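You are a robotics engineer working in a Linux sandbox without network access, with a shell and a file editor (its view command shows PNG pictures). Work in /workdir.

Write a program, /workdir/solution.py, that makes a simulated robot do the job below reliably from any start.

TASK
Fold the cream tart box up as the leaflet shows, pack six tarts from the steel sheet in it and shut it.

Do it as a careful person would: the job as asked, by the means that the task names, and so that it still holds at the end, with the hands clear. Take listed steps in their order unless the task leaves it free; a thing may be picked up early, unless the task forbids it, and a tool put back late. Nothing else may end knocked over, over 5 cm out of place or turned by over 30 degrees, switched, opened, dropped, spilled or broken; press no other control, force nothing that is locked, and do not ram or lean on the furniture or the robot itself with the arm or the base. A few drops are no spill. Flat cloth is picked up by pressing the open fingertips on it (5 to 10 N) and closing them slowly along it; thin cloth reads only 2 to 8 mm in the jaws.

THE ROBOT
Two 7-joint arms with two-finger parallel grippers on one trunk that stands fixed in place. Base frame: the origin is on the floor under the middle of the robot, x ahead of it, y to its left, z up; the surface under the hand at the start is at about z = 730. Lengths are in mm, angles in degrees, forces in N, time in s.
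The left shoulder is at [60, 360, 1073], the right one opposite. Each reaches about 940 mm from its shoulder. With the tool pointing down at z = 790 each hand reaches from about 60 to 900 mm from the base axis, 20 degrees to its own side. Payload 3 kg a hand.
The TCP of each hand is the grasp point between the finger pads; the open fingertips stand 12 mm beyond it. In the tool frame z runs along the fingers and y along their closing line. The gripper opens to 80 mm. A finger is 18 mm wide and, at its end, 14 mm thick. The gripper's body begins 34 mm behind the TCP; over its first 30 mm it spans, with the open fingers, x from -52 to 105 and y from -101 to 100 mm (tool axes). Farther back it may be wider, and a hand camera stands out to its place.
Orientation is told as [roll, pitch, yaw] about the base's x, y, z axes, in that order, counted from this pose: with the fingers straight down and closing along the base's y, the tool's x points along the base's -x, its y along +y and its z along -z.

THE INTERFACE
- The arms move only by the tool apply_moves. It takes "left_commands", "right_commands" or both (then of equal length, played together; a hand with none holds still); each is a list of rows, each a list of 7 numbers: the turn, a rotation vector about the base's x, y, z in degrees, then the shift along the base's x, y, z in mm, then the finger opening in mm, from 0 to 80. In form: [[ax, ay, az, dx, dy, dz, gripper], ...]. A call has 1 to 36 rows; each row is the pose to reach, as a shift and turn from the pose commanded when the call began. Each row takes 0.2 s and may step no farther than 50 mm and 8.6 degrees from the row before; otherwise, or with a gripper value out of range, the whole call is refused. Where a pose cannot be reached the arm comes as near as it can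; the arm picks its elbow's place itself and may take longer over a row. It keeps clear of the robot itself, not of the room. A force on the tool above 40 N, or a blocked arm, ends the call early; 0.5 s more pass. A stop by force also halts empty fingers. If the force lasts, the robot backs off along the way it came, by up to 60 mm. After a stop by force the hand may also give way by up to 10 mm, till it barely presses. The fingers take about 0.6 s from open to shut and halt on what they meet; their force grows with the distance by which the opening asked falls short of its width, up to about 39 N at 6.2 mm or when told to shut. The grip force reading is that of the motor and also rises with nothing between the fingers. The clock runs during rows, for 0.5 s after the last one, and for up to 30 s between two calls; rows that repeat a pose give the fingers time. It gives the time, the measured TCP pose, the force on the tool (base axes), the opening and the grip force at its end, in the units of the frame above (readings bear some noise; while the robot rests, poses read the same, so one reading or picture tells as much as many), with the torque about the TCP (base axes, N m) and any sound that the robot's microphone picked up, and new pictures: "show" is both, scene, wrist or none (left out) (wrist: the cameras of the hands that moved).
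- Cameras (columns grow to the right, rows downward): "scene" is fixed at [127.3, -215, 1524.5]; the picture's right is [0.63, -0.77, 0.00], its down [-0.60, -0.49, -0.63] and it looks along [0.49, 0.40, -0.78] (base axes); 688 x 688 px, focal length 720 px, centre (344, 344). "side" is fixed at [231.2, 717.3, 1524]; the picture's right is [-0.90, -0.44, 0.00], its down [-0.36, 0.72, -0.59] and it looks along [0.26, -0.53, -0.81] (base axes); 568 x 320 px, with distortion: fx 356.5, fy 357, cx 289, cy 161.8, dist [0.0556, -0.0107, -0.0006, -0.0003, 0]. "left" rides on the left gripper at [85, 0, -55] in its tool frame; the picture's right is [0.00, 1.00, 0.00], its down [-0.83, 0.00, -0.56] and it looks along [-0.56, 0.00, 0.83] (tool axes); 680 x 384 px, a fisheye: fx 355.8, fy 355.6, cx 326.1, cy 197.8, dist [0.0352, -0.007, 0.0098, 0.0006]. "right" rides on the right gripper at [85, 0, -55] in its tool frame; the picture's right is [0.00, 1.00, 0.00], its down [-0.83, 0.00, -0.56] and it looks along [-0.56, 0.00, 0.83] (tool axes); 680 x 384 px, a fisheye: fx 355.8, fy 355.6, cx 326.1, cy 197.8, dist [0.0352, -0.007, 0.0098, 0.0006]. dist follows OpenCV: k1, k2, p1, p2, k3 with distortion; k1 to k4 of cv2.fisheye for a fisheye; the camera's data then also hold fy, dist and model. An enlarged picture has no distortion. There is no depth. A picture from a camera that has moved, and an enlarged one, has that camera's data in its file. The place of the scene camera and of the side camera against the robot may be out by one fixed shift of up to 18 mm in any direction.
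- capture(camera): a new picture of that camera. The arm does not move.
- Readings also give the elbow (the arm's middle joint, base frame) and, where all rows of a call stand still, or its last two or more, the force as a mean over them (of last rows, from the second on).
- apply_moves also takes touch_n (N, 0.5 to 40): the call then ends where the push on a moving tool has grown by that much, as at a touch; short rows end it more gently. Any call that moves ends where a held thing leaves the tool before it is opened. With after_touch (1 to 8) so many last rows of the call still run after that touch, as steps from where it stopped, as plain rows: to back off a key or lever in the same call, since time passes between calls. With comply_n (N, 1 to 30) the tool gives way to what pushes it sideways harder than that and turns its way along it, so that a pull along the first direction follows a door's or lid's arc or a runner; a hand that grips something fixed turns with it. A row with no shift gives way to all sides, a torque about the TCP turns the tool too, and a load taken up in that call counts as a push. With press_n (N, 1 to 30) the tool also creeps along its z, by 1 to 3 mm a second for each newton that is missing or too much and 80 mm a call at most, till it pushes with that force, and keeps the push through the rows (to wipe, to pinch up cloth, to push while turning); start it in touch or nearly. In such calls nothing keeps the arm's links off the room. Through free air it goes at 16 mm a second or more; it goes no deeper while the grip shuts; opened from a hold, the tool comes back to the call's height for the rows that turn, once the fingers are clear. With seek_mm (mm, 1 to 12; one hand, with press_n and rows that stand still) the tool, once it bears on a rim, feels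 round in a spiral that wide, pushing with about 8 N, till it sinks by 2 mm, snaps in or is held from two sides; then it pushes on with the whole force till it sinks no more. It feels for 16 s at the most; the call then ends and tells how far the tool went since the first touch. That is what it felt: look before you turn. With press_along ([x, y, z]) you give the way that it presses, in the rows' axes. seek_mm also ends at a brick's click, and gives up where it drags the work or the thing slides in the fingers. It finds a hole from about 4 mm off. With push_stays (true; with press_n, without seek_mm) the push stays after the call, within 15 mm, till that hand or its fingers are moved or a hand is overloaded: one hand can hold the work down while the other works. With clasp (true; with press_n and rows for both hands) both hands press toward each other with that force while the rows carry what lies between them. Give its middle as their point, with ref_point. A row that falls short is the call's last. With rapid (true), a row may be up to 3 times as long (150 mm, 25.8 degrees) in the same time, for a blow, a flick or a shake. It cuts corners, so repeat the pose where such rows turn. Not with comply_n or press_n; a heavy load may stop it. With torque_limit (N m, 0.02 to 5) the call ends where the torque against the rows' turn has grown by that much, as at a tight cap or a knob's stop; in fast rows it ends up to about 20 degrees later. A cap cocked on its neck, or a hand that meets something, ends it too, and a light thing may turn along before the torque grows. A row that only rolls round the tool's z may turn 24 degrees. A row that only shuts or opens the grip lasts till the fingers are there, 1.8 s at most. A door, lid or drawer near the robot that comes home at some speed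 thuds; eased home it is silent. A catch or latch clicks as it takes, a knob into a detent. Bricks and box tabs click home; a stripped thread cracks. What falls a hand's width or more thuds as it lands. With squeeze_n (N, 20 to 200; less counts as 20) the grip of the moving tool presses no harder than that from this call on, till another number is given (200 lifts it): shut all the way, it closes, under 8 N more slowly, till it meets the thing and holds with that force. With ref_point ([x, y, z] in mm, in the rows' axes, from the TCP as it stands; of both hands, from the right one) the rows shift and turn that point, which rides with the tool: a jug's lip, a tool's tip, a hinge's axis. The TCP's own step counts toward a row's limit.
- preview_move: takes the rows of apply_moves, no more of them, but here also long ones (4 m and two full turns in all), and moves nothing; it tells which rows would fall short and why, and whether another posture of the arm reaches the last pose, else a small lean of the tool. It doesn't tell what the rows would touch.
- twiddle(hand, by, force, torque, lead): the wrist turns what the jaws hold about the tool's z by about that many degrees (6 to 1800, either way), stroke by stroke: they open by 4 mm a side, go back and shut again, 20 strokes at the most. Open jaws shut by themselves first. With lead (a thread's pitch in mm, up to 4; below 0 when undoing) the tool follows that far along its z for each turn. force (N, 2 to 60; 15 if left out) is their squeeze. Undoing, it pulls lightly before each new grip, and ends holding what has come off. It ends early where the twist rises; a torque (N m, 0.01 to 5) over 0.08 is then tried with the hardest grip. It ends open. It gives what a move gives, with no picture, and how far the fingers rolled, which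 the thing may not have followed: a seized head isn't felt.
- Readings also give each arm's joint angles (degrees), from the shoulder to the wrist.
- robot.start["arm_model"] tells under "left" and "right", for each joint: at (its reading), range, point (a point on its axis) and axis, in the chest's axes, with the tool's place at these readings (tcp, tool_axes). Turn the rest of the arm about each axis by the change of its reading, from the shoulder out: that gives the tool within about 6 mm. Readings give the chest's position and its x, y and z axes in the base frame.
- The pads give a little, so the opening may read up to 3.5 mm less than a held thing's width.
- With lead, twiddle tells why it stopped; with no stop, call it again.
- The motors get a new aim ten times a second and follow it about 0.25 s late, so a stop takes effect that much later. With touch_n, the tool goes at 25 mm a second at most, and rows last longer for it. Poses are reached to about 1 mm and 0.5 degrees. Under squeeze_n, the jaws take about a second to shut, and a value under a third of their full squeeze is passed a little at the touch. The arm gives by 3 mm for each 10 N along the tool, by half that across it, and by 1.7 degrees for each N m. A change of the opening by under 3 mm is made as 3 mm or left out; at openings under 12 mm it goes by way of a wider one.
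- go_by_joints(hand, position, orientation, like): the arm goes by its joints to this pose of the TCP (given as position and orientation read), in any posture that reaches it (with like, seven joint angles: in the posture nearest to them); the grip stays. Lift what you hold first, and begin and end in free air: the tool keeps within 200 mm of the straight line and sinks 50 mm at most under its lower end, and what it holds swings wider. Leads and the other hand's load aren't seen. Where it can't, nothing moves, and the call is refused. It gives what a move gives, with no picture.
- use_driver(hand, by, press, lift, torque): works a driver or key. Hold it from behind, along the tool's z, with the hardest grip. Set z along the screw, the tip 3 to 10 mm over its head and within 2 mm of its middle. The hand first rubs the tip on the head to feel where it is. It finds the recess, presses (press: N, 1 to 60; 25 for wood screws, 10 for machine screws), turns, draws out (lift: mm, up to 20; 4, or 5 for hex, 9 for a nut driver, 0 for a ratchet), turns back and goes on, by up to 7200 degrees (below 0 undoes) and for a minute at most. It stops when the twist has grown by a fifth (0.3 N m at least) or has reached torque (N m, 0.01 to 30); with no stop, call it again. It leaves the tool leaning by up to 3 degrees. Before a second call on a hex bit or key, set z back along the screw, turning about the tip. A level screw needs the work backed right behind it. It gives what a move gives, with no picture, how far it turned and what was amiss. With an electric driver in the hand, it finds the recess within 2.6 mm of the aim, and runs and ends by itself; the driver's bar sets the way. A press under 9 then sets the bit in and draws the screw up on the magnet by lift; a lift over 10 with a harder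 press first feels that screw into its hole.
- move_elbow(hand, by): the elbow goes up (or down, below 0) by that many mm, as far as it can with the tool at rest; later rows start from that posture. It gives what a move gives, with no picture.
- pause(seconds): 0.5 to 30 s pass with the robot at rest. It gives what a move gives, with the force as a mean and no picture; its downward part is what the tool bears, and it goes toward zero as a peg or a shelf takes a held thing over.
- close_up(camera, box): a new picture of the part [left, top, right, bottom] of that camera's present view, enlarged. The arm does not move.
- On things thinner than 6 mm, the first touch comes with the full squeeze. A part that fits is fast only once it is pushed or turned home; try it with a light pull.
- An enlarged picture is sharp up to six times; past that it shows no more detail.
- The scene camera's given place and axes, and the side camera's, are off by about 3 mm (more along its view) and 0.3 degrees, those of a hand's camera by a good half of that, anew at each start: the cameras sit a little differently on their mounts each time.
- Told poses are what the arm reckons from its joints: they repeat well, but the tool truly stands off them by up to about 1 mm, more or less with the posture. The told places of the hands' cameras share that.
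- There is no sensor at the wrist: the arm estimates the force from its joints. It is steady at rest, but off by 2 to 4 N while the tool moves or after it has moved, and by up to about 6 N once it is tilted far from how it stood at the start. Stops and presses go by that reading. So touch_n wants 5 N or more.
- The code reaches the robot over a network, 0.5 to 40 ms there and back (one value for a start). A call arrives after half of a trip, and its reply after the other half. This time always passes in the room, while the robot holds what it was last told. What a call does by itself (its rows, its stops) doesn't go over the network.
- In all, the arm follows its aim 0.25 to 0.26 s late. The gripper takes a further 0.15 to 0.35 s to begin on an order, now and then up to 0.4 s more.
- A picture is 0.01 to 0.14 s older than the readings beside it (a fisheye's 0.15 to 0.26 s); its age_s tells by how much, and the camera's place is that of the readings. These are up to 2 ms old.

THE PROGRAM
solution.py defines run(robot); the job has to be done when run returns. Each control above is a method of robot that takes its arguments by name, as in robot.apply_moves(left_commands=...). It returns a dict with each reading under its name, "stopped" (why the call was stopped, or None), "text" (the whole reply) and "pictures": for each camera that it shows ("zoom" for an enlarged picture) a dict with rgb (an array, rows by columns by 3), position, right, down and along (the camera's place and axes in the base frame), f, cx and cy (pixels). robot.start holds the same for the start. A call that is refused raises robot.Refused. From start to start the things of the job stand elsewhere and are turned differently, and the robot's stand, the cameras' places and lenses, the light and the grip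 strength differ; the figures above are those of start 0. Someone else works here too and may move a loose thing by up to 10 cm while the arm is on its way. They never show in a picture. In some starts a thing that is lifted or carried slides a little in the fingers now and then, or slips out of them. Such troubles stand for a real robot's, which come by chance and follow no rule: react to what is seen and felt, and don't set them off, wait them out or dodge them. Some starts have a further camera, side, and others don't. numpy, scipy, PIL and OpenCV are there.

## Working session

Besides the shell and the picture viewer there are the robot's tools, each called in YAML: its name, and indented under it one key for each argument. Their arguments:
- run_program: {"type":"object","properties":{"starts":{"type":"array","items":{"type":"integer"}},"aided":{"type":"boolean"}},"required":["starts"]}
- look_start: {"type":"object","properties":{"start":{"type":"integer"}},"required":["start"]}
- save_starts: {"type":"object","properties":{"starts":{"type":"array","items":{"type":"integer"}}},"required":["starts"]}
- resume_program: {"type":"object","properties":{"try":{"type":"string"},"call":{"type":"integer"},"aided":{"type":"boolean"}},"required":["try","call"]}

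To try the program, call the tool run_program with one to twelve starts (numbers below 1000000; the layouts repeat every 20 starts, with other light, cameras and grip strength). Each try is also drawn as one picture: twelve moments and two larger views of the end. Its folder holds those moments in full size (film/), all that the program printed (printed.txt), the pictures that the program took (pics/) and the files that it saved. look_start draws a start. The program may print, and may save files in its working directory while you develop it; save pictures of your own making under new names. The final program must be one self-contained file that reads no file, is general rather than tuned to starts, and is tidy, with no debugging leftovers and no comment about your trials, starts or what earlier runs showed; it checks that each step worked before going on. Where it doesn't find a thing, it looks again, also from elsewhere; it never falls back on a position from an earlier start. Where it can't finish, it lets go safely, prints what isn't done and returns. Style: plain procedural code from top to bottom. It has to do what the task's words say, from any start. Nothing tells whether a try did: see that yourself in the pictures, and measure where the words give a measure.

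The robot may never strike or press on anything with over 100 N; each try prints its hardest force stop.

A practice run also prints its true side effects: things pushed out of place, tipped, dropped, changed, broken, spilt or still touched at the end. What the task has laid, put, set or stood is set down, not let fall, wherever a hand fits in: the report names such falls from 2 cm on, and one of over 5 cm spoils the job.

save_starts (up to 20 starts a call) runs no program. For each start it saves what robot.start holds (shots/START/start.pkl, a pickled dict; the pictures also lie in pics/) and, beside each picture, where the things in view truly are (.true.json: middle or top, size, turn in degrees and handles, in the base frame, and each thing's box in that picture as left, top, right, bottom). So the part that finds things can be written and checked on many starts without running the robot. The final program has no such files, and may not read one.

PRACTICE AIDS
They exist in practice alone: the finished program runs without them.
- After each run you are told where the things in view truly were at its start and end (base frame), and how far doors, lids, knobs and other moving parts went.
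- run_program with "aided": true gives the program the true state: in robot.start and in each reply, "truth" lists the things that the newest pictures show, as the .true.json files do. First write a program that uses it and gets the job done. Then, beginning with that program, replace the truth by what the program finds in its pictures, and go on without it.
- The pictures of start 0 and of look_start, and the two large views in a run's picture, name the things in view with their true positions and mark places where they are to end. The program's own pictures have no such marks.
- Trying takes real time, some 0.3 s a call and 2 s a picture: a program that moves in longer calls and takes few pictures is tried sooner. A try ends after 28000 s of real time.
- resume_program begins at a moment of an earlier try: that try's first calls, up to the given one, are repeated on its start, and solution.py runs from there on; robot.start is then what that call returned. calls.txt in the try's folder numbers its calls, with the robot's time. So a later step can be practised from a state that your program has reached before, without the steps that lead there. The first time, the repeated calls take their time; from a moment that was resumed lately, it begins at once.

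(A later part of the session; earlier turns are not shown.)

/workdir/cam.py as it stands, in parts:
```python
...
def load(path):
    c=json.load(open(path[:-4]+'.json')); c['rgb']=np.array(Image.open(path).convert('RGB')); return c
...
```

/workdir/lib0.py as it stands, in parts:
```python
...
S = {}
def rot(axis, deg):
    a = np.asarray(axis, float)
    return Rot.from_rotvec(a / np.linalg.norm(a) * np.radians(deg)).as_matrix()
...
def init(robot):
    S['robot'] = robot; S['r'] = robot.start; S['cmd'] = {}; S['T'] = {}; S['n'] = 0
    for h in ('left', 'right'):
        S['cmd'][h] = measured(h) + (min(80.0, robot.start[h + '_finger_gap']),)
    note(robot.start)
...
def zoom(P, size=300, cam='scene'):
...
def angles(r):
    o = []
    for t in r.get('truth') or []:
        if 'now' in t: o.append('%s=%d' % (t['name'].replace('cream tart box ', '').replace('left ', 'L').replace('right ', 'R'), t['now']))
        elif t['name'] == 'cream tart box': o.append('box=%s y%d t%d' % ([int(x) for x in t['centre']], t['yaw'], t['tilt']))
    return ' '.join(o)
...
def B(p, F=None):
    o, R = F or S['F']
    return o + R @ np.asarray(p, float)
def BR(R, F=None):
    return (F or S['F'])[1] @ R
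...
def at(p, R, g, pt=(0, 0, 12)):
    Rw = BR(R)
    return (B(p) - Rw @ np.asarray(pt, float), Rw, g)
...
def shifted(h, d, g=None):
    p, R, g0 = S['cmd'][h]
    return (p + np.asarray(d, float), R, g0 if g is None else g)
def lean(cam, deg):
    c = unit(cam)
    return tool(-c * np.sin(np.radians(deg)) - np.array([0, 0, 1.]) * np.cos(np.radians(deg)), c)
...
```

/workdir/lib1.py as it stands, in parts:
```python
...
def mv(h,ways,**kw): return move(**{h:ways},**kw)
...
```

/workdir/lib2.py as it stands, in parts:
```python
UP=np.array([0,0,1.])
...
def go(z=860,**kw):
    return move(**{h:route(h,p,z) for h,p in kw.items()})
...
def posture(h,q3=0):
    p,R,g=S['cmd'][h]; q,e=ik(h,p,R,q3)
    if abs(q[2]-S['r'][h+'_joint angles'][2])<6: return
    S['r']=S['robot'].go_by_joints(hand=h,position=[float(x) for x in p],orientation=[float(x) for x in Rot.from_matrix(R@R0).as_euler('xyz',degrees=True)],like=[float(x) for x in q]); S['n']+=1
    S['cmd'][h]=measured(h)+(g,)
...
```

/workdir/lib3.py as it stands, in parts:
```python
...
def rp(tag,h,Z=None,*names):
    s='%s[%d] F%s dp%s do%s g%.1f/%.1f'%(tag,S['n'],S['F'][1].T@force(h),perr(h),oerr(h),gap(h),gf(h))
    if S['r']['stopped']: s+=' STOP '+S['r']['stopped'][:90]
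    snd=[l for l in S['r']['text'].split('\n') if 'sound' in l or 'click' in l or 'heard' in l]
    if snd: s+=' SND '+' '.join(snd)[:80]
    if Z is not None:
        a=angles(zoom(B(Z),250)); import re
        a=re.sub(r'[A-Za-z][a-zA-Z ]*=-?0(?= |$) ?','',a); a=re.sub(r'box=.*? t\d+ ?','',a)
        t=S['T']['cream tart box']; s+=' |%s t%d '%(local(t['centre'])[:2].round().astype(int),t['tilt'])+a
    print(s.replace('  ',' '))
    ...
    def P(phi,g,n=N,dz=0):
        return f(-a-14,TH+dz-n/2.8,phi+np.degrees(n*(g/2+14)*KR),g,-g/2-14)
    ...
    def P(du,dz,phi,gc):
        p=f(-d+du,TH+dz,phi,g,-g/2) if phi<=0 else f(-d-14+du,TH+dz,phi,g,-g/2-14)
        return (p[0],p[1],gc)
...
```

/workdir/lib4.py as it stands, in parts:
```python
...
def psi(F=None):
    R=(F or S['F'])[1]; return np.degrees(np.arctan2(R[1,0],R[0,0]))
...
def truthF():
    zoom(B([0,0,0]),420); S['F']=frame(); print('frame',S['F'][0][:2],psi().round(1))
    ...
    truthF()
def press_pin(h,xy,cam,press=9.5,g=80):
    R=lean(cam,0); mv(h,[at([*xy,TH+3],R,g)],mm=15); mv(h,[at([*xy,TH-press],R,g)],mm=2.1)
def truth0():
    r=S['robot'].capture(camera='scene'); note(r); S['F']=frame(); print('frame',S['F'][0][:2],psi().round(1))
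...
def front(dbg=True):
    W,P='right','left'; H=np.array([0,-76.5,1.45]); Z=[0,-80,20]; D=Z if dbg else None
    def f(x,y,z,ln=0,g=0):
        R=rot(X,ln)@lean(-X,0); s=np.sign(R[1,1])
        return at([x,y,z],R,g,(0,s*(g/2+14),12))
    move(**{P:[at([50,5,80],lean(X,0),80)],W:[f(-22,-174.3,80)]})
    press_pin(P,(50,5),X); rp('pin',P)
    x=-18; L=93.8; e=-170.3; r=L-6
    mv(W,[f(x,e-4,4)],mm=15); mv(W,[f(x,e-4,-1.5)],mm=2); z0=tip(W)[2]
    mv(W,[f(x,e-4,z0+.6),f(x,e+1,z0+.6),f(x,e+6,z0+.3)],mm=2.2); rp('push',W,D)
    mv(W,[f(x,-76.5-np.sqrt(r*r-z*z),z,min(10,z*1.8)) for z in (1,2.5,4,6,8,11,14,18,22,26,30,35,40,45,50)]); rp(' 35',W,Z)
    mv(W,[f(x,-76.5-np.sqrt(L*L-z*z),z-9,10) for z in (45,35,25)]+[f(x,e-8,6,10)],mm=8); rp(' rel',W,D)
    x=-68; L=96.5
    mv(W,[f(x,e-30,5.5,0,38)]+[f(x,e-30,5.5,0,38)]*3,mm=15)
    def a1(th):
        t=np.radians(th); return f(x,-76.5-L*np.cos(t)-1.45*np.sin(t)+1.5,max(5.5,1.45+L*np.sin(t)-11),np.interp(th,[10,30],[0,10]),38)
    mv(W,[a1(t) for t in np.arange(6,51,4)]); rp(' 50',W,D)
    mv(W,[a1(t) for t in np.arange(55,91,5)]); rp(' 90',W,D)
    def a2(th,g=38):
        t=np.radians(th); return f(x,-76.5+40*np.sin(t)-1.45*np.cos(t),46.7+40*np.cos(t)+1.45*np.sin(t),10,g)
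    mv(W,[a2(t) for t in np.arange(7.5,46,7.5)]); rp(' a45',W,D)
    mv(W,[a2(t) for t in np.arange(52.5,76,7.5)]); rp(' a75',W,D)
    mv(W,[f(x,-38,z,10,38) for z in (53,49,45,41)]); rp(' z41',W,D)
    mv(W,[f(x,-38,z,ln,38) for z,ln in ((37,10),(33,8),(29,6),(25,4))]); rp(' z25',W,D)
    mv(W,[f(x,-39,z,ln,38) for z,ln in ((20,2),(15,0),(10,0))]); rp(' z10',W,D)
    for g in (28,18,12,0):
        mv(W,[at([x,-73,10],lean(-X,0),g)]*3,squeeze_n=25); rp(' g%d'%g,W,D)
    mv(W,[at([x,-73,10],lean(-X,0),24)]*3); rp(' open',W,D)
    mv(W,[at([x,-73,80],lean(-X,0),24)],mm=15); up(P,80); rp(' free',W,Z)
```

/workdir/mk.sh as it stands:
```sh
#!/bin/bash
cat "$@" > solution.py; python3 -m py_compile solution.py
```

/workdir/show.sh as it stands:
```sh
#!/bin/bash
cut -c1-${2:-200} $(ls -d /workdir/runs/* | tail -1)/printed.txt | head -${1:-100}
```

resume_program:
  try: "042_start6"
  call: 67
  aided: true

```text
start 6: the program ran to its end; ended at 264 s after 83 calls; force stops 0; side effects: none; picture: runs/043_start6/film.png
truly, at the start (base frame, mm): cream tart box middle [495.0, 252.0, 731.0], turned 2.0 degrees; tart middle [569.0, -103.0, 744.0], turned -48.0 degrees; cream tart box inside top [495.0, 253.0, 733.0], turned 2.0 degrees; tart middle [506.0, -19.0, 744.0], turned 27.0 degrees; tart middle [579.0, -29.0, 744.0], turned -23.0 degrees; tart middle [651.0, -39.0, 744.0], turned -73.0 degrees; tart middle [496.0, -93.0, 744.0], turned 2.0 degrees; tart middle [641.0, -113.0, 744.0], turned -98.0 degrees; steel sheet middle [574.0, -66.0, 734.0], turned 82.0 degrees; cream tart box right back ear middle [605.0, 354.0, 731.0], turned to 0.0 degrees (shut 90.0, open 0.0); cream tart box back wall middle [491.0, 351.0, 731.0], turned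 to -0.0 degrees (shut 90.0, open 0.0); cream tart box right lid wing middle [592.0, 451.0, 731.0], turned to 0.0 degrees (shut 90.0, open 0.0); basket middle [555.0, -325.0, 748.0], turned -90.0 degrees; cream tart box right side middle [609.0, 256.0, 731.0], turned to 0.0 degrees (shut 90.0, open 0.0); cream tart box lid middle [488.0, 445.0, 731.0], turned to 0.0 degrees (shut 90.0, open 0.0); leaflet middle [848.0, 227.0, 863.0], turned -92.0 degrees
truly, at the end (base frame, mm): cream tart box middle [476.0, 266.0, 732.0], turned 73.0 degrees; tart middle [569.0, -103.0, 744.0], turned -48.0 degrees; cream tart box inside top [475.0, 267.0, 733.0], turned 73.0 degrees; tart middle [506.0, -19.0, 744.0], turned 27.0 degrees; tart middle [579.0, -29.0, 744.0], turned -23.0 degrees; tart middle [651.0, -39.0, 744.0], turned -73.0 degrees; tart middle [496.0, -93.0, 744.0], turned 2.0 degrees; tart middle [641.0, -113.0, 744.0], turned -98.0 degrees; cream tart box left front ear middle [529.0, 176.0, 761.0], turned to 83.0 degrees (shut 90.0, open 0.0); cream tart box right side middle [505.0, 357.0, 754.0], turned to 81.1 degrees (shut 90.0, open 0.0); cream tart box right back ear middle [424.0, 356.0, 758.0], turned to 82.2 degrees (shut 90.0, open 0.0); cream tart box left side middle [447.0, 173.0, 753.0], turned to 75.0 degrees (shut 90.0, open 0.0); cream tart box right front ear middle [575.0, 307.0, 758.0], turned to 72.2 degrees (shut 90.0, open 0.0); cream tart box front wall middle [571.0, 236.0, 732.0], turned to 0.0 degrees (shut 90.0, open 0.0); cream tart box wall top middle [596.0, 229.0, 732.0], turned to 0.3 degrees (shut 90.0, open 0.0); cream tart box back wall middle [382.0, 296.0, 732.0], turned to 0.0 degrees (shut 90.0, open 0.0)
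truly, parts that move: cream tart box right back ear turns from 90 (shut) to 0 (open) degrees: 0 at the start, -2.8 to 140 on the way, 82.2 at the end; cream tart box back wall turns from 90 (shut) to 0 (open) degrees: -0 at the start, -0 to 0.1 on the way, 0 at the end; cream tart box right lid wing turns from 90 (shut) to 0 (open) degrees: 0 at the start, 0 to 0.3 on the way, 0.3 at the end; cream tart box right side turns from 90 (shut) to 0 (open) degrees: 0 at the start, 0 to 135.8 on the way, 81.1 at the end; cream tart box lid turns from 90 (shut) to 0 (open) degrees: 0 at the start, -0.1 to 0.3 on the way, 0 at the end; cream tart box left front ear turns from 90 (shut) to 0 (open) degrees: 0 at the start, 0 to 141.1 on the way, 83 at the end; cream tart box wall top turns from 90 (shut) to 0 (open) degrees: -0 at the start, -0.1 to 0.4 on the way, 0.3 at the end; cream tart box front wall turns from 90 (shut) to 0 (open) degrees: 0.1 at the start, -0.1 to 0.1 on the way, 0 at the end
=81 Rback ear=82 Rfront ear=72 Lfront ear=83
RESYNC right [ 17.6 -12.3  -5.3] None ['right hand out of reach, approached as far as the arm can: row 1 (row 1: the arm is stretched; short by 17.0 mm and 1.0 degrees)']
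 35[44] F[ 1.3 0.2 -1.6] dp[0. 0. 0.] do[0. 0. 0.] g0.0/16.8 |[0 0] t0 Rside=81 Rback ear=82 Rfront ear=72 Lfront ear=83
RESYNC right [-11.4  -4.4  38.6] None ['right hand out of reach, approached as far as the arm can: row 1 (row 1: the arm is stretched; short by 7.0 mm and 5.0 degrees)']
 rel[46] F[ 1.2 -1. -1.2] dp[0. 0. 0.] do[0. 0. 0.] g0.0/16.5 |[0 0] t0 Rside=81 Rback ear=82 Rfront ear=72 Lfront ear=83
 50[49] F[ 1.1 -0.7 -1. ] dp[ 0.9 -0.2 -0.4] do[ 0.3 -0.2 -0.2] g38.1/0.1 |[0 0] t0 Rside=81 Rback ear=82 Rfront ear=72 Lfront ear=83 
 90[51] F[ 2.3 0.5 -1. ] dp[ 0.3 -0.6 0.3] do[ 0.3 -0.2 -0.2] g38.1/0.1 |[0 0] t0 Rside=81 Lfront ear=83 Rback ear=82 Rfront ear=72 
 a45[53] F[-0.2 -0.8 0.5] dp[ 0.1 -0.3 -0.3] do[ 0.3 -0.2 -0.2] g38.1/0.1 |[0 0] t0 Rside=81 Lfront ear=83 Rback ear=82 Rfront ear=72 Lside=75 
 a75[55] F[ 1.3 -0.3 -0.4] dp[ 0.2 -0.6 0.4] do[ 0.3 -0.2 -0.2] g38.1/0.0 |[0 0] t0 Lfront ear=83 Rside=81 Rback ear=82 Rfront ear=72 Lside=75 
 z41[57] F[ 1. -0.1 0.2] dp[ 0.7 0.3 -0.1] do[ 0.3 -0.2 -0.2] g38.1/0.1 |[0 0] t0 Lfront ear=83 Rside=81 Rback ear=82 Lside=75 Rfront ear=72 
 z25[59] F[-0.1 -1.5 -0.3] dp[ 0. -0.5 -0.1] do[ 0.3 -0.3 -0.3] g38.1/0.1 |[0 0] t0 Lfront ear=83 Rside=81 Rback ear=82 Lside=75 Rfront ear=72 
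 z10[61] F[0.8 0.1 0.6] dp[ 0.6 -0.8 -0.1] do[ 0.2 -0. -0.3] g38.1/0.0 |[0 0] t0 Lfront ear=83 Rside=81 Rback ear=82 Lside=75 Rfront ear=72 
 g28[63] F[ 0.3 -0.4 -0.5] dp[ 0.2 -0.4 0.2] do[ 0.1 -0.1 -0.3] g28.0/0.0 |[0 0] t0 Lfront ear=83 Rside=81 Rback ear=82 Lside=75 Rfront ear=72 
 g18[65] F[-1. -0.3 -1.3] dp[ 0.6 -0.2 0.2] do[ 0.1 -0.1 -0.3] g17.8/0.0 |[0 0] t0 Lfront ear=83 Rside=81 Rback ear=82 Lside=75 Rfront ear=72 
 g12[67] F[-0.5 -0.3 -0.3] dp[ 0.1 0.2 -0.6] do[ 0.1 -0.1 -0.3] g11.9/0.0 |[0 0] t0 Lfront ear=83 Rside=81 Rback ear=82 Lside=75 Rfront ear=72 
 g0[69] F[ 0.4 0.8 -1.6] dp[ 0.7 -0.1 -0.2] do[-0. -0.2 -0.4] g2.8/22.3 |[0 0] t0 Lfront ear=89 Rside=81 Rback ear=82 Lside=75 Rfront ear=72 
 open[71] F[-0.3 -0.8 -2. ] dp[ 0.7 -0.6 0.1] do[-0. -0.2 -0.4] g23.8/0.0 |[ 0 -1] t0 Lfront ear=83 Rside=81 Rback ear=82 Lside=75 Rfront ear=72 
 free[75] F[ 0.8 -0.1 -0.4] dp[ 1.1 -0.4 -0.2] do[ 0.1 -0.2 -0.4] g23.8/0.0 |[0 0] t0 Lfront ear=83 Rside=81 Rback ear=82 Lside=75 Rfront ear=72 
frame [476. 266.] 73.0
```

```bash
cd /workdir; ./show.sh 22 220
```

```text
frame [491. 276.] 64.0
ear[6] F[-0.9 0.7 -0.4] dp[-0.4 -0.3 0.4] do[0.2 0. 0.2] g0.0/16.8 |[1 0] t0 Rback ear=139 Rside=80 Lside=79
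 back[8] F[ 0.  0.4 -0.8] dp[ 0.2 0.1 -0.1] do[-0. -0.3 -0.1] g0.0/17.5 |[ 3 -1] t0 Rback ear=82 Lside=79 
ear[12] F[-1.3 -2.1 2. ] dp[-0.1 -0.1 0.5] do[ 0.3 -0.1 -0.1] g0.0/17.2 |[-13 11] t0 Rfront ear=123 Rside=87 Lside=79 Rback ear=82
 back[14] F[0.4 0.8 0.2] dp[0.2 0.1 0.2] do[0.1 0. 0.1] g0.0/17.1 |[-14 11] t0 Rfront ear=72 Lside=79 Rside=81 
frame [475. 267.] 73.0
ear[24] F[ 0. -1.  0.2] dp[0.5 0.5 0.8] do[ 0.1 -0.1 0.2] g0.0/16.3 |[-1 0] t0 Lfront ear=140 Rback ear=82 Lside=78 
 back[26] F[ 2.6 -0.6 -0.8] dp[-0.6 0.5 -0.1] do[ 0.4 0.1 -0.1] g0.0/15.8 |[-1 -1] t0 Rback ear=82 Lfront ear=83 
ear[30] F[ 0.8 2.3 -0.9] dp[ 0.1 -0.3 0.7] do[0. 0. 0.] g0.0/16.6 |[-1 -1] t0 Lback ear=140 Rback ear=82 Lside=78 Rside=81 Lfront ear=83
 back[32] F[ 0.6 0.1 -1. ] dp[-0.2 -0.2 0.6] do[0.1 0.1 0. ] g0.0/16.6 |[-1 -1] t0 Rback ear=82 Lback ear=82 Rside=81 Lside=75
frame [476. 266.] 73.0
pin[39] F[ 0.3 8.2 25.9] dp[ 0.2 -0.6 9.7] do[ 0. -0.1 0.1] g79.4/0.0
RESYNC right [-3.5 -4.5 58.4] None ['right hand out of reach, approached as far as the arm can: row 2 (row 2: the arm is stretched; short by 7.0 mm and 0.0 degrees)']
RESYNC right [-3.9 -5.6 52.3] None ['right hand out of reach, approached as far as the arm can: row 7 (row 7: the arm is stretched; short by 3.0 mm and 0.0 degrees)']
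push[42] F[ 0.7 0. -0.7] dp[-6.1 -8.3 -0.1] do[-0.3 -0.1 0.3] g0.0/16.8 |[0 0] t0 Rside=81 Rback ear=82 Rfront ear=72 Lfront ear=83
RESYNC right [ 17.6 -12.3  -5.3] None ['right hand out of reach, approached as far as the arm can: row 1 (row 1: the arm is stretched; short by 17.0 mm and 1.0 degrees)']
 35[44] F[ 1.3 0.2 -1.6] dp[0. 0. 0.] do[0. 0. 0.] g0.0/16.8 |[0 0] t0 Rside=81 Rback ear=82 Rfront ear=72 Lfront ear=83
RESYNC right [-11.4  -4.4  38.6] None ['right hand out of reach, approached as far as the arm can: row 1 (row 1: the arm is stretched; short by 7.0 mm and 5.0 degrees)']
 rel[46] F[ 1.2 -1. -1.2] dp[0. 0. 0.] do[0. 0. 0.] g0.0/16.5 |[0 0] t0 Rside=81 Rback ear=82 Rfront ear=72 Lfront ear=83
 50[49] F[ 1.1 -0.7 -1. ] dp[ 0.9 -0.2 -0.4] do[ 0.3 -0.2 -0.2] g38.1/0.1 |[0 0] t0 Rside=81 Rback ear=82 Rfront ear=72 Lfront ear=83 
 90[51] F[ 2.3 0.5 -1. ] dp[ 0.3 -0.6 0.3] do[ 0.3 -0.2 -0.2] g38.1/0.1 |[0 0] t0 Rside=81 Lfront ear=83 Rback ear=82 Rfront ear=72 
 a45[53] F[-0.2 -0.8 0.5] dp[ 0.1 -0.3 -0.3] do[ 0.3 -0.2 -0.2] g38.1/0.1 |[0 0] t0 Rside=81 Lfront ear=83 Rback ear=82 Rfront ear=72 Lside=75 
```

```bash
cd /workdir; grep -n close_up runs/043_start6/calls.txt | head -40 | tail -18 | tr '\n' ' '; cat >> lib4.py <<'E'
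def carry(h,p,cam,goals,lift=1.5):
    R=lean(cam,0); P=lambda z,g:at([*p,z],R,g)
    go(**{h:P(85,36)}); mv(h,[P(16,36)],mm=15); mv(h,[P(16,0)]*5,squeeze_n=25); rp('pinch',h)
    w=[P(16+lift,0)]
    for o1,y1 in goals:
        o0=S['F'][0]; y0=psi(); o1=np.array([*o1,730.]); y1=y0+(y1-y0+180)%360-180
        n=int(max(np.linalg.norm(o1-o0)/12,abs(y1-y0)/4))+1
        for i in range(1,n+1):
            S['F']=(o0+(o1-o0)*i/n,rot(UP,y0+(y1-y0)*i/n)); w.append(P(16+lift,0))
    mv(h,w+[P(16,0)]); mv(h,[P(16,36)]*3); mv(h,[P(90,36)],mm=20); truthF()
E
cat > e18.py <<'E'
def run(robot):
    init(robot); truth0()
    go(left=at([200,20,130],lean(X,0),80),right=at([-150,-20,130],lean(-X,0),36))
    carry('right',(-95,-10),-Y,[((480,265),52)])
    go(right=at([-150,-100,130],lean(-X,0),0)); posture('right')
    front(); truthF()
E
sed -i 's/\[50,5,80\]/[52,15,80]/; s/press_pin(P,(50,5),X)/press_pin(P,(52,15),X)/' lib4.py
./mk.sh lib0.py lib1.py lib2.py lib3.py lib4.py e18.py
```

```text
109:109 224.9 s close_up 116:116 235.9 s close_up 118:118 237.4 s close_up 120:120 238.2 s close_up 123:123 243.3 s close_up 125:125 245.5 s close_up 127:127 247.4 s close_up 129:129 248.8 s close_up 131:131 250.2 s close_up 133:133 251.6 s close_up 135:135 252.8 s close_up 137:137 254.0 s close_up 139:139 255.3 s close_up 141:141 256.9 s close_up 143:143 258.5 s close_up 145:145 260.1 s close_up 149:149 264.2 s close_up 150:150 264.2 s close_up 
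```

resume_program:
  try: "043_start6"
  call: 150
  aided: true

```text
start 6: the program ran to its end; ended at 326 s after 52 calls; force stops 2, the hardest at 41 N; side effects: none; picture: runs/044_start6/film.png
truly, at the start (base frame, mm): cream tart box middle [495.0, 252.0, 731.0], turned 2.0 degrees; tart middle [569.0, -103.0, 744.0], turned -48.0 degrees; cream tart box inside top [495.0, 253.0, 733.0], turned 2.0 degrees; tart middle [506.0, -19.0, 744.0], turned 27.0 degrees; tart middle [579.0, -29.0, 744.0], turned -23.0 degrees; tart middle [651.0, -39.0, 744.0], turned -73.0 degrees; tart middle [496.0, -93.0, 744.0], turned 2.0 degrees; tart middle [641.0, -113.0, 744.0], turned -98.0 degrees; steel sheet middle [574.0, -66.0, 734.0], turned 82.0 degrees; cream tart box right back ear middle [605.0, 354.0, 731.0], turned to 0.0 degrees (shut 90.0, open 0.0); cream tart box back wall middle [491.0, 351.0, 731.0], turned to -0.0 degrees (shut 90.0, open 0.0); cream tart box right lid wing middle [592.0, 451.0, 731.0], turned to 0.0 degrees (shut 90.0, open 0.0); basket middle [555.0, -325.0, 748.0], turned -90.0 degrees; cream tart box right side middle [609.0, 256.0, 731.0], turned to 0.0 degrees (shut 90.0, open 0.0); cream tart box lid middle [488.0, 445.0, 731.0], turned to 0.0 degrees (shut 90.0, open 0.0); leaflet middle [848.0, 227.0, 863.0], turned -92.0 degrees
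truly, at the end (base frame, mm): cream tart box middle [450.0, 339.0, 732.0], turned 30.0 degrees; tart middle [569.0, -103.0, 744.0], turned -48.0 degrees; cream tart box inside top [449.0, 340.0, 733.0], turned 30.0 degrees; tart middle [506.0, -19.0, 744.0], turned 27.0 degrees; tart middle [579.0, -29.0, 744.0], turned -23.0 degrees; tart middle [651.0, -39.0, 744.0], turned -73.0 degrees; tart middle [496.0, -93.0, 744.0], turned 2.0 degrees; tart middle [641.0, -113.0, 744.0], turned -98.0 degrees; cream tart box inner wall middle [523.0, 210.0, 749.0], turned to -1.5 degrees (shut 90.0, open 0.0); cream tart box right front ear middle [557.0, 298.0, 759.0], turned to 57.8 degrees (shut 90.0, open 0.0); cream tart box right side middle [534.0, 386.0, 754.0], turned to 77.1 degrees (shut 90.0, open 0.0); cream tart box wall top middle [512.0, 230.0, 740.0], turned to 14.3 degrees (shut 90.0, open 0.0); cream tart box front wall middle [499.0, 252.0, 735.0], turned to 9.0 degrees (shut 90.0, open 0.0); cream tart box left front ear middle [429.0, 238.0, 759.0], turned to 82.1 degrees (shut 90.0, open 0.0); cream tart box right back ear middle [474.0, 444.0, 759.0], turned to 74.5 degrees (shut 90.0, open 0.0); cream tart box left side middle [367.0, 291.0, 754.0], turned to 79.5 degrees (shut 90.0, open 0.0)
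truly, parts that move: cream tart box right back ear turns from 90 (shut) to 0 (open) degrees: 0 at the start, -1.1 to 140 on the way, 74.5 at the end; cream tart box back wall turns from 90 (shut) to 0 (open) degrees: -0 at the start, -0.2 to 0.3 on the way, 0 at the end; cream tart box right lid wing turns from 90 (shut) to 0 (open) degrees: 0 at the start, 0 to 0.3 on the way, 0.3 at the end; cream tart box right side turns from 90 (shut) to 0 (open) degrees: 0 at the start, 0 to 87.6 on the way, 77.1 at the end; cream tart box lid turns from 90 (shut) to 0 (open) degrees: 0 at the start, -0.1 to 0.3 on the way, 0 at the end; cream tart box left side turns from 90 (shut) to 0 (open) degrees: 79.5 at the start, 75.1 to 90.2 on the way, 79.5 at the end; cream tart box left front ear turns from 90 (shut) to 0 (open) degrees: -0 at the start, -0 to 141.1 on the way, 82.1 at the end; cream tart box right front ear turns from 90 (shut) to 0 (open) degrees: -1.1 at the start, -1.1 to 123.7 on the way, 57.8 at the end

RESYNC right [ 13.1 -13.8   8.4] stopped in row 6 (right hand): the force on the tool passed its limit at 41 N (the readings are from after the stop); the commanded pose is now the measured one []
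 a45[26] F[ 1.3 -2. -2.8] dp[0. 0. 0.] do[0. 0. 0.] g37.4/0.1 STOP stopped in row 6 (right hand): the force on the tool passed its limit at 41 N (the reading |[15 36] t0 Rside=76 Rfront ear=74 inner wall=5 wall top=29 front wall=46 Rback ear=74 Lfront ear=82 
RESYNC right [11.1 -6.9 17.3] stopped in row 3 (left hand): the force on the tool passed its limit at 40 N (the readings are from after the stop); the commanded pose is now the measured one []
 a75[28] F[ 0.2 1.5 -2.1] dp[0. 0. 0.] do[0. 0. 0.] g38.1/0.0 STOP stopped in row 3 (left hand): the force on the tool passed its limit at 40 N (the readings |[45 53] t0 inner wall=1 Rfront ear=72 front wall=27 Rside=77 wall top=19 Lfront ear=82 Rback ear=74 Lside=79
 z41[30] F[ 0.7 0.6 -0.5] dp[-0.4 -0.9 1.4] do[-0.2 -0.2 -0. ] g38.1/0.0 |[46 52] t0 wall top=16 Rfront ear=72 Rside=77 front wall=19 Lfront ear=82 Rback ear=74 Lside=79
 z25[32] F[ 0.7 -0.3 1.2] dp[-0.6 -0.3 1.9] do[-0. -0.2 -0.2] g38.1/0.0 |[46 52] t0 wall top=15 Rfront ear=72 Rside=77 front wall=12 Lfront ear=82 Rback ear=74 Lside=79
 z10[34] F[ 0.6 -0.3 0.8] dp[ 0. -1.3 1.3] do[-0.1 -0.1 -0.2] g38.1/0.1 |[46 52] t0 wall top=14 Rfront ear=72 Rside=77 front wall=1 Lfront ear=82 Rback ear=74 Lside=79
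 g28[36] F[1.4 0.6 1. ] dp[-1. -0.7 1.3] do[-0.1 -0.1 -0.3] g28.7/0.9 |[43 55] t0 wall top=14 Rfront ear=71 Rside=77 Lfront ear=82 Rback ear=74 Lside=79
 g18[38] F[ 0.6 -0.9 1.4] dp[-1. -0.8 1.6] do[-0.1 -0.1 -0.3] g18.2/1.2 |[41 63] t0 inner wall=-1 Rfront ear=62 wall top=12 Rside=77 Lfront ear=82 Rback ear=74 Lside=79
 g12[40] F[ 0.2 -0.6 0.9] dp[-1.1 -1.  1.7] do[-0.1 -0.1 -0.3] g12.6/0.5 |[42 65] t0 inner wall=-2 Rfront ear=60 wall top=12 Rside=77 Lfront ear=82 Rback ear=74 Lside=79
 g0[42] F[ 0.1 -0.6 1.6] dp[ 0.2 -0.5 0.9] do[-0.1 -0.1 -0.3] g0.0/17.1 |[43 68] t0 inner wall=-2 Rfront ear=57 wall top=10 Rside=77 Lfront ear=82 Rback ear=74 Lside=79
 open[44] F[0.3 0.6 0. ] dp[-0.5 -0.7 1.2] do[-0.1 -0.1 -0.3] g23.8/0.1 |[44 69] t0 inner wall=-2 Rfront ear=57 wall top=11 Rside=77 Lfront ear=82 Rback ear=74 Lside=79
RESYNC left [-2.3  7.5 10. ] None []
 free[48] F[ 0.8 0.1 -1.3] dp[-0.5 -0.4 0.4] do[-0.1 -0.1 -0.4] g24.1/0.1 |[44 69] t0 inner wall=-1 Rfront ear=57 Rside=77 wall top=14 front wall=9 Lfront ear=82 Rback ear=74 Lside=79
frame [450. 339.] 30.0
```

```bash
cd /workdir; ./show.sh 12 220
```

```text
frame [476. 266.] 73.0
pinch[4] F[-0.4 -1.8 0.2] dp[-0.2 0.  0.8] do[-0.1 0.2 0.3] g2.8/22.1
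frame [477. 262.] 52.0
pin[12] F[-1.4 6.4 29.1] dp[ 0.3 -0.1 9.7] do[ 0. -0.2 -0. ] g80.1/0.0
push[15] F[ 2.5 -10.7 -0.4] dp[-0.6 -5.8 -0.1] do[-0.1 0.2 -0.2] g0.0/14.8 |[0 0] t0 Rside=80 Rback ear=75 Rfront ear=72 Lfront ear=83
 35[17] F[-2.2 -8.1 0.7] dp[-0.7 -3.6 0.7] do[-0.1 0.1 -0.1] g0.0/15.6 |[0 0] t0 inner wall=14 Rside=80 wall top=16 Rback ear=75 front wall=18 Rfront ear=72 Lfront ear=83
 rel[19] F[ 0. -0.2 0.5] dp[-0.9 0.6 -0.4] do[0.2 0.1 0.1] g0.0/15.0 |[0 0] t0 Rside=80 inner wall=1 Rback ear=75 wall top=3 front wall=4 Rfront ear=72 Lfront ear=83
 50[22] F[ 0.2 -4.3 1.6] dp[-0.4 -1.5 1. ] do[ 0.1 -0. -0.1] g37.1/0.1 |[0 0] t0 Rside=80 Rback ear=75 inner wall=10 wall top=14 Rfront ear=72 Lfront ear=83 front wall=35
 90[24] F[ -2.7 -11.1 -2.9] dp[-2.2 -6.1 -1.6] do[-0.2 0.1 0. ] g35.3/0.1 |[-1 1] t0 Rside=76 Rback ear=74 Lfront ear=83 inner wall=11 wall top=41 Rfront ear=79 front wall=57
RESYNC right [ 13.1 -13.8   8.4] stopped in row 6 (right hand): the force on the tool passed its limit at 41 N (the readings are from after the stop); the commanded pose is now the measured one []
 a45[26] F[ 1.3 -2. -2.8] dp[0. 0. 0.] do[0. 0. 0.] g37.4/0.1 STOP stopped in row 6 (right hand): the force on the tool passed its limit at 41 N (the reading |[15 36] t0 Rside=76 Rfront ear=74 inner wall=5 wall top=29 fr
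RESYNC right [11.1 -6.9 17.3] stopped in row 3 (left hand): the force on the tool passed its limit at 40 N (the readings are from after the stop); the commanded pose is now the measured one []
```

```bash
cd /workdir; sed -n 150,163p runs/044_start6/calls.txt | tr '\n' ' '; python3 - <<'E'
s=open('lib4.py').read()
s=s.replace("[52,15,80]","[55,92,80]").replace("press_pin(P,(52,15),X)","press_pin(P,(55,92),X,tilt=.7)")
s=s.replace("""def press_pin(h,xy,cam,press=9.5,g=80):
    R=lean(cam,0);""","""def press_pin(h,xy,cam,press=9.5,g=80,tilt=0):
    R=rot(X,tilt)@lean(cam,0);""")
open('lib4.py','w').write(s)
s=open('lib3.py').read()
s=s.replace("a=angles(zoom(B(Z),250)); import re","a=angles(zoom(B(Z),250)); import re\n        if S.get('only'): a=' '.join('%s=%d'%(n.replace('left ','L').replace('right ','R').replace(' ',''),S['T'][n]['now']) for n in S['only'] if n in S['T'])")
open('lib3.py','w').write(s)
E
cat > e18.py <<'E'
def run(robot):
    init(robot); truth0(); S['only']=['front wall','wall top','inner wall','left side','right side','left front ear','right front ear']
    go(right=at([-150,-100,130],lean(-X,0),0)); posture('right')
    front(); truthF()
E
./mk.sh lib0.py lib1.py lib2.py lib3.py lib4.py e18.py
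```

```text
150 264.7 s close_up 151 264.8 s capture 152 267.2 s apply_moves 153 270.4 s apply_moves 154 271.9 s apply_moves 155 273.8 s apply_moves 156 276.0 s apply_moves 157 277.5 s apply_moves 158 278.8 s apply_moves 159 278.9 s capture 160 278.9 s close_up 161 282.1 s apply_moves 162 284.3 s apply_moves 163 285.9 s apply_moves 
```

resume_program:
  try: "044_start6"
  call: 160
  aided: true

```text
start 6: the program ran to its end; ended at 326 s after 44 calls; force stops 0; side effects: none; picture: runs/045_start6/film.png
truly, at the start (base frame, mm): cream tart box middle [495.0, 252.0, 731.0], turned 2.0 degrees; tart middle [569.0, -103.0, 744.0], turned -48.0 degrees; cream tart box inside top [495.0, 253.0, 733.0], turned 2.0 degrees; tart middle [506.0, -19.0, 744.0], turned 27.0 degrees; tart middle [579.0, -29.0, 744.0], turned -23.0 degrees; tart middle [651.0, -39.0, 744.0], turned -73.0 degrees; tart middle [496.0, -93.0, 744.0], turned 2.0 degrees; tart middle [641.0, -113.0, 744.0], turned -98.0 degrees; steel sheet middle [574.0, -66.0, 734.0], turned 82.0 degrees; cream tart box right back ear middle [605.0, 354.0, 731.0], turned to 0.0 degrees (shut 90.0, open 0.0); cream tart box back wall middle [491.0, 351.0, 731.0], turned to -0.0 degrees (shut 90.0, open 0.0); cream tart box right lid wing middle [592.0, 451.0, 731.0], turned to 0.0 degrees (shut 90.0, open 0.0); basket middle [555.0, -325.0, 748.0], turned -90.0 degrees; cream tart box right side middle [609.0, 256.0, 731.0], turned to 0.0 degrees (shut 90.0, open 0.0); cream tart box lid middle [488.0, 445.0, 731.0], turned to 0.0 degrees (shut 90.0, open 0.0); leaflet middle [848.0, 227.0, 863.0], turned -92.0 degrees
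truly, at the end (base frame, mm): cream tart box middle [477.0, 262.0, 731.0], turned 52.0 degrees; tart middle [569.0, -103.0, 744.0], turned -48.0 degrees; cream tart box inside top [476.0, 263.0, 733.0], turned 52.0 degrees; tart middle [506.0, -19.0, 744.0], turned 27.0 degrees; tart middle [579.0, -29.0, 744.0], turned -23.0 degrees; tart middle [651.0, -39.0, 744.0], turned -73.0 degrees; tart middle [496.0, -93.0, 744.0], turned 2.0 degrees; tart middle [641.0, -113.0, 744.0], turned -98.0 degrees; cream tart box right back ear middle [459.0, 364.0, 758.0], turned to 82.1 degrees (shut 90.0, open 0.0); cream tart box left front ear middle [497.0, 161.0, 759.0], turned to 83.0 degrees (shut 90.0, open 0.0); cream tart box inner wall middle [545.0, 210.0, 785.0], turned to 40.7 degrees (shut 90.0, open 0.0); cream tart box wall top middle [560.0, 198.0, 770.0], turned to 54.8 degrees (shut 90.0, open 0.0); cream tart box front wall middle [550.0, 206.0, 749.0], turned to 50.4 degrees (shut 90.0, open 0.0); cream tart box back wall middle [399.0, 322.0, 732.0], turned to 0.0 degrees (shut 90.0, open 0.0); cream tart box left side middle [419.0, 186.0, 754.0], turned to 79.9 degrees (shut 90.0, open 0.0); cream tart box right side middle [535.0, 337.0, 754.0], turned to 80.7 degrees (shut 90.0, open 0.0)
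truly, parts that move: cream tart box right back ear turns from 90 (shut) to 0 (open) degrees: 0 at the start, 0 to 82.2 on the way, 82.1 at the end; cream tart box back wall turns from 90 (shut) to 0 (open) degrees: -0 at the start, -0.2 to 0.1 on the way, 0 at the end; cream tart box right lid wing turns from 90 (shut) to 0 (open) degrees: 0 at the start, 0 to 0.3 on the way, 0.3 at the end; cream tart box right side turns from 90 (shut) to 0 (open) degrees: 0 at the start, 0 to 90.5 on the way, 80.7 at the end; cream tart box lid turns from 90 (shut) to 0 (open) degrees: 0 at the start, 0 to 0 on the way, -0 at the end; cream tart box left front ear turns from 90 (shut) to 0 (open) degrees: 83 at the start, 83 to 104.4 on the way, 83 at the end; cream tart box left side turns from 90 (shut) to 0 (open) degrees: 75.1 at the start, 75.1 to 91.6 on the way, 79.9 at the end; cream tart box right front ear turns from 90 (shut) to 0 (open) degrees: 72.2 at the start, 72.2 to 72.2 on the way, 72.2 at the end
frame [477. 262.] 52.0
pin[4] F[-1.4 4. 32.6] dp[1.3 0.8 9.8] do[-0.6 -0.3 -0. ] g79.1/0.1
push[7] F[ 1.9 -8.5 -1.5] dp[-0.4 -5.6 0.7] do[-0.3 -0.3 -0.3] g0.0/15.3 |[0 0] t0 Lside=80 Rside=80 Lfrontear=83
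 35[9] F[-2.7 -6.7 1.5] dp[-0.7 -3.7 1.9] do[-0.3 -0.1 -0.1] g0.0/15.6 |[0 0] t0 frontwall=19 walltop=14 innerwall=13 Lside=80 Rside=80 Lfrontear=83
 rel[11] F[ 1.3 -0.4 0.4] dp[-0.  0.8 0.5] do[-0.1 -0.1 0.1] g0.0/15.4 |[0 0] t0 frontwall=5 walltop=1 innerwall=1 Lside=80 Rside=80 Lfrontear=83
 50[14] F[ 0.3 -5.2 1.2] dp[ 1. -2.  1.5] do[-0.1 -0.3 -0.4] g36.8/0.0 |[-1 1] t0 frontwall=5 walltop=12 innerwall=10 Lside=80 Rside=80 Lfrontear=83
 90[16] F[-0.4 -2.3 2.1] dp[ 1.2 -0.5 0.6] do[-0.1 -0.2 -0.2] g37.8/0.0 |[-1 1] t0 frontwall=84 walltop=7 innerwall=6 Lside=80 Rside=80 Lfrontear=88
 a45[18] F[ 1.3 -3.6 5.1] dp[1.1 0.4 2.3] do[ 0.2 -0.2 -0.2] g37.8/0.1 |[-1 1] t0 frontwall=92 walltop=26 innerwall=13 Lside=78 Rside=80 Lfrontear=103
 a75[20] F[ 0.6 -0.1 5.7] dp[1.1 1.4 2.6] do[ 0.3 -0.2 -0.2] g38.1/1.0 |[-1 1] t0 frontwall=92 walltop=55 innerwall=14 Lside=81 Rside=81 Lfrontear=104
 z41[22] F[-2.5 1.5 6.1] dp[1.1 1.8 2.2] do[ 0.2 -0.1 -0.2] g38.1/0.6 |[0 0] t0 frontwall=90 walltop=95 innerwall=12 Lside=91 Rside=90 Lfrontear=95
 z25[24] F[0.7 4.3 4.5] dp[1.2 3.7 1.3] do[ 0.4 -0.2 -0.1] g38.8/2.4 |[0 0] t0 frontwall=90 walltop=98 innerwall=37 Lside=91 Rside=90 Lfrontear=93
 z10[26] F[0.8 3. 4.7] dp[1. 2. 2.2] do[ 0.5 -0.4 -0.2] g38.5/1.3 |[0 0] t0 frontwall=90 walltop=98 innerwall=54 Lside=91 Rside=90 Lfrontear=91
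 g28[28] F[1.8 6.5 2.9] dp[1.3 4.2 0.8] do[ 0.3 -0.5 0. ] g29.7/3.1 |[0 0] t0 frontwall=89 walltop=97 innerwall=59 Lside=91 Rside=90 Lfrontear=89
 g18[30] F[4.7 4.3 1.8] dp[1.6 4.3 1.2] do[ 0.7 -0.3 0.1] g22.0/11.7 |[ 0 -1] t0 frontwall=88 walltop=91 innerwall=68 Lside=89 Rside=89 Lfrontear=89
 g12[32] F[-0.7 2.9 4.4] dp[1.6 3.6 1.5] do[ 1.1 -0.2 0.2] g20.6/18.4 |[ 0 -1] t0 frontwall=88 walltop=88 innerwall=73 Lside=89 Rside=89 Lfrontear=89
 g0[34] F[-0.3 2.8 4.7] dp[1.7 3.6 1.5] do[ 1. -0.2 0.1] g20.6/18.8 |[ 0 -1] t0 frontwall=88 walltop=87 innerwall=74 Lside=89 Rside=89 Lfrontear=89
 open[36] F[ 2.1 3.9 -1.1] dp[1.8 4.7 0.8] do[1.1 0. 0.3] g23.4/2.0 |[ 0 -1] t0 frontwall=88 walltop=85 innerwall=75 Lside=88 Rside=88 Lfrontear=89
 free[40] F[-0.7 0.4 -0.8] dp[ 1.9 0.4 -0.8] do[ 0.1 -0.3 -0.2] g22.8/0.1 |[0 0] t0 frontwall=50 walltop=54 innerwall=40 Lside=79 Rside=80 Lfrontear=83
frame [477. 262.] 52.0
```

```bash
cd /workdir; ./show.sh 8 220
```

```text
frame [477. 262.] 52.0
pin[4] F[-1.4 4. 32.6] dp[1.3 0.8 9.8] do[-0.6 -0.3 -0. ] g79.1/0.1
push[7] F[ 1.9 -8.5 -1.5] dp[-0.4 -5.6 0.7] do[-0.3 -0.3 -0.3] g0.0/15.3 |[0 0] t0 Lside=80 Rside=80 Lfrontear=83
 35[9] F[-2.7 -6.7 1.5] dp[-0.7 -3.7 1.9] do[-0.3 -0.1 -0.1] g0.0/15.6 |[0 0] t0 frontwall=19 walltop=14 innerwall=13 Lside=80 Rside=80 Lfrontear=83
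 rel[11] F[ 1.3 -0.4 0.4] dp[-0.  0.8 0.5] do[-0.1 -0.1 0.1] g0.0/15.4 |[0 0] t0 frontwall=5 walltop=1 innerwall=1 Lside=80 Rside=80 Lfrontear=83
 50[14] F[ 0.3 -5.2 1.2] dp[ 1. -2.  1.5] do[-0.1 -0.3 -0.4] g36.8/0.0 |[-1 1] t0 frontwall=5 walltop=12 innerwall=10 Lside=80 Rside=80 Lfrontear=83
 90[16] F[-0.4 -2.3 2.1] dp[ 1.2 -0.5 0.6] do[-0.1 -0.2 -0.2] g37.8/0.0 |[-1 1] t0 frontwall=84 walltop=7 innerwall=6 Lside=80 Rside=80 Lfrontear=88
 a45[18] F[ 1.3 -3.6 5.1] dp[1.1 0.4 2.3] do[ 0.2 -0.2 -0.2] g37.8/0.1 |[-1 1] t0 frontwall=92 walltop=26 innerwall=13 Lside=78 Rside=80 Lfrontear=103
```

```bash
cd /workdir; ls runs/045_start6/pics | tail -24 | tr '\n' ' '; grep -n "" runs/045_start6/calls.txt | sed -n '183,198p' | tr '\n' ' '; python3 -c "
import json,glob
f=sorted(glob.glob('runs/045_start6/pics/*zoom.json'))[-4]; print(f); d=json.load(open(f)); print(d.keys())"; grep -o "gap 0.0/[0-9.]*\|g0.0/[0-9.]*\|g2.8/[0-9.]*" runs/04[2-5]*/printed.txt | sort | uniq -c | sort -rn | head -5
```

```text
217_zoom.json 217_zoom.png 219_zoom.json 219_zoom.png 221_zoom.json 221_zoom.png 223_zoom.json 223_zoom.png 225_zoom.json 225_zoom.png 227_zoom.json 227_zoom.png 229_zoom.json 229_zoom.png 231_zoom.json 231_zoom.png 233_zoom.json 233_zoom.png 235_zoom.json 235_zoom.png 240_zoom.json 240_zoom.png 241_zoom.json 241_zoom.png 183:183 309.8 s close_up 184:184 311.2 s apply_moves 185:185 311.2 s close_up 186:186 312.6 s apply_moves 187:187 312.6 s close_up 188:188 313.7 s apply_moves 189:189 313.8 s close_up 190:190 315.3 s apply_moves 191:191 315.3 s close_up 192:192 317.4 s apply_moves 193:193 317.4 s close_up 194:194 318.6 s apply_moves 195:195 318.6 s close_up 196:196 319.7 s apply_moves 197:197 319.8 s close_up 198:198 321.9 s apply_moves runs/045_start6/pics/233_zoom.json
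dict_keys(['position', 'right', 'down', 'along', 'f', 'cx', 'cy', 'age_s'])
      3 runs/043_start6/printed.txt:g0.0/16.8
      2 runs/043_start6/printed.txt:g0.0/16.6
      2 runs/042_start6/printed.txt:g0.0/17.4
      2 runs/042_start6/printed.txt:g0.0/17.3
      1 runs/045_start6/printed.txt:g0.0/15.6
```

```bash
cd /workdir; cat > e18.py <<'E'
def run(robot):
    init(robot); truth0(); S['only']=['front wall','wall top','inner wall','left side','right side','left front ear','right front ear']
    W='right'; Z=[0,-80,20]; sh=lambda d,g=0:shifted(W,BR(np.eye(3))@np.array(d,float),g)
    mv(W,[sh([0,0,0])]*5,squeeze_n=200); rp('full',W,Z)
    mv(W,[sh([0,-5,0])],mm=1.5); rp('push',W,Z)
    mv(W,[sh([0,0,4])],mm=1.5); rp('lift',W,Z)
    mv(W,[sh([0,0,3])],mm=1.5); rp('lift',W,Z)
    mv(W,[sh([0,5,0])],mm=1.5); rp('unpush',W,Z)
    mv(W,[sh([0,0,-7])],mm=1.5); rp('down',W,Z)
    mv(W,[sh([0,0,0],30)]*4); rp('open',W,Z)
    mv(W,[sh([0,0,70],30)],mm=15); rp('free',W,Z)
E
./mk.sh lib0.py lib1.py lib2.py lib3.py lib4.py e18.py
```

```text
(no output)
```

resume_program:
  try: "045_start6"
  call: 195
  aided: true

```text
start 6: the program ran to its end; ended at 332 s after 18 calls; force stops 0; side effects: tart box is still touched; tart box lid is still touched; picture: runs/046_start6/film.png
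truly, at the start (base frame, mm): cream tart box middle [495.0, 252.0, 731.0], turned 2.0 degrees; tart middle [569.0, -103.0, 744.0], turned -48.0 degrees; cream tart box inside top [495.0, 253.0, 733.0], turned 2.0 degrees; tart middle [506.0, -19.0, 744.0], turned 27.0 degrees; tart middle [579.0, -29.0, 744.0], turned -23.0 degrees; tart middle [651.0, -39.0, 744.0], turned -73.0 degrees; tart middle [496.0, -93.0, 744.0], turned 2.0 degrees; tart middle [641.0, -113.0, 744.0], turned -98.0 degrees; steel sheet middle [574.0, -66.0, 734.0], turned 82.0 degrees; cream tart box right back ear middle [605.0, 354.0, 731.0], turned to 0.0 degrees (shut 90.0, open 0.0); cream tart box back wall middle [491.0, 351.0, 731.0], turned to -0.0 degrees (shut 90.0, open 0.0); cream tart box right lid wing middle [592.0, 451.0, 731.0], turned to 0.0 degrees (shut 90.0, open 0.0); basket middle [555.0, -325.0, 748.0], turned -90.0 degrees; cream tart box right side middle [609.0, 256.0, 731.0], turned to 0.0 degrees (shut 90.0, open 0.0); cream tart box lid middle [488.0, 445.0, 731.0], turned to 0.0 degrees (shut 90.0, open 0.0); leaflet middle [848.0, 227.0, 863.0], turned -92.0 degrees
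truly, at the end (base frame, mm): cream tart box middle [477.0, 260.0, 731.0], turned 52.0 degrees; tart middle [569.0, -103.0, 744.0], turned -48.0 degrees; cream tart box inside top [476.0, 262.0, 733.0], turned 52.0 degrees; tart middle [506.0, -19.0, 744.0], turned 27.0 degrees; tart middle [579.0, -29.0, 744.0], turned -23.0 degrees; tart middle [651.0, -39.0, 744.0], turned -73.0 degrees; tart middle [496.0, -93.0, 744.0], turned 2.0 degrees; tart middle [641.0, -113.0, 744.0], turned -98.0 degrees; cream tart box right back ear middle [459.0, 361.0, 755.0], turned to 82.1 degrees (shut 90.0, open 0.0); cream tart box back wall middle [399.0, 322.0, 731.0], turned to 0.1 degrees (shut 90.0, open 0.0); cream tart box left front ear middle [496.0, 165.0, 755.0], turned to 89.6 degrees (shut 90.0, open 0.0); cream tart box wall top middle [535.0, 215.0, 777.0], turned to 75.1 degrees (shut 90.0, open 0.0); cream tart box inner wall middle [532.0, 217.0, 756.0], turned to 103.7 degrees (shut 90.0, open 0.0); cream tart box front wall middle [538.0, 213.0, 754.0], turned to 89.6 degrees (shut 90.0, open 0.0); cream tart box right side middle [534.0, 333.0, 754.0], turned to 88.4 degrees (shut 90.0, open 0.0); cream tart box left side middle [420.0, 188.0, 754.0], turned to 88.4 degrees (shut 90.0, open 0.0)
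truly, parts that move: cream tart box right back ear turns from 90 (shut) to 0 (open) degrees: 0 at the start, 0 to 82.2 on the way, 82.1 at the end; cream tart box back wall turns from 90 (shut) to 0 (open) degrees: -0 at the start, -0 to 0.6 on the way, 0.1 at the end; cream tart box right lid wing turns from 90 (shut) to 0 (open) degrees: 0 at the start, 0 to 0.3 on the way, 0.3 at the end; cream tart box right side turns from 90 (shut) to 0 (open) degrees: 0 at the start, 0 to 90.5 on the way, 88.4 at the end; cream tart box lid turns from 90 (shut) to 0 (open) degrees: 0 at the start, 0 to 0 on the way, -0 at the end; cream tart box left side turns from 90 (shut) to 0 (open) degrees: 80 at the start, 78.7 to 91.6 on the way, 88.4 at the end; cream tart box left front ear turns from 90 (shut) to 0 (open) degrees: 83 at the start, 83 to 104.4 on the way, 89.6 at the end; cream tart box left back ear turns from 90 (shut) to 0 (open) degrees: 82.7 at the start, 82.7 to 82.7 on the way, 82.7 at the end
frame [478. 261.] 52.0
full[1] F[-0.2 3.2 3.1] dp[ 0.1 -0.1 0. ] do[-0.1 -0. -0.1] g20.6/18.1 |[0 0] t0 frontwall=88 walltop=87 innerwall=75 Lside=89 Rside=89 Lfrontear=89
push[3] F[1.9 8.7 3.6] dp[0.1 2.8 0.5] do[-0.3 -0. -0.1] g17.1/15.4 |[0 0] t0 frontwall=88 walltop=78 innerwall=89 Lside=88 Rside=88 Lfrontear=89
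lift[5] F[ 6.5 1. -3. ] dp[-0.3 -0.9 -2.9] do[-1. -0.1 -0. ] g9.1/22.4 |[0 0] t0 frontwall=89 walltop=71 innerwall=108 Lside=88 Rside=88 Lfrontear=89
lift[7] F[ 6.5 3.9 -5.6] dp[-0.5 -0.6 -5.2] do[-1.1 -0.1 -0. ] g9.1/22.1 |[0 0] t0 frontwall=89 walltop=71 innerwall=109 Lside=88 Rside=88 Lfrontear=89
unpush[9] F[ 3.5 -3.4 -3.2] dp[-1.4 -4.7 -4.4] do[-1.3 -0. -0.3] g9.1/22.1 |[-1 0] t1 frontwall=89 walltop=71 innerwall=109 Lside=88 Rside=88 Lfrontear=89
down[11] F[-5.8 -2.8 7.1] dp[-1.6 -4.7 0.9] do[-1.2 -0. -0.4] g9.1/21.6 |[-1 0] t0 frontwall=89 walltop=71 innerwall=108 Lside=88 Rside=88 Lfrontear=89
open[13] F[ 1.5 1.3 -1. ] dp[-1.5 -4.9 0.9] do[-1.2 -0.1 -0.4] g30.1/0.1 |[-1 0] t0 frontwall=89 walltop=74 innerwall=104 Lside=88 Rside=88 Lfrontear=89
free[15] F[ 0.5 0. -2.1] dp[-0.9 -3. -2.4] do[-1.2 -0. -0.4] g30.1/0.0 |[-1 0] t0 frontwall=89 walltop=75 innerwall=103 Lside=88 Rside=88 Lfrontear=89
```

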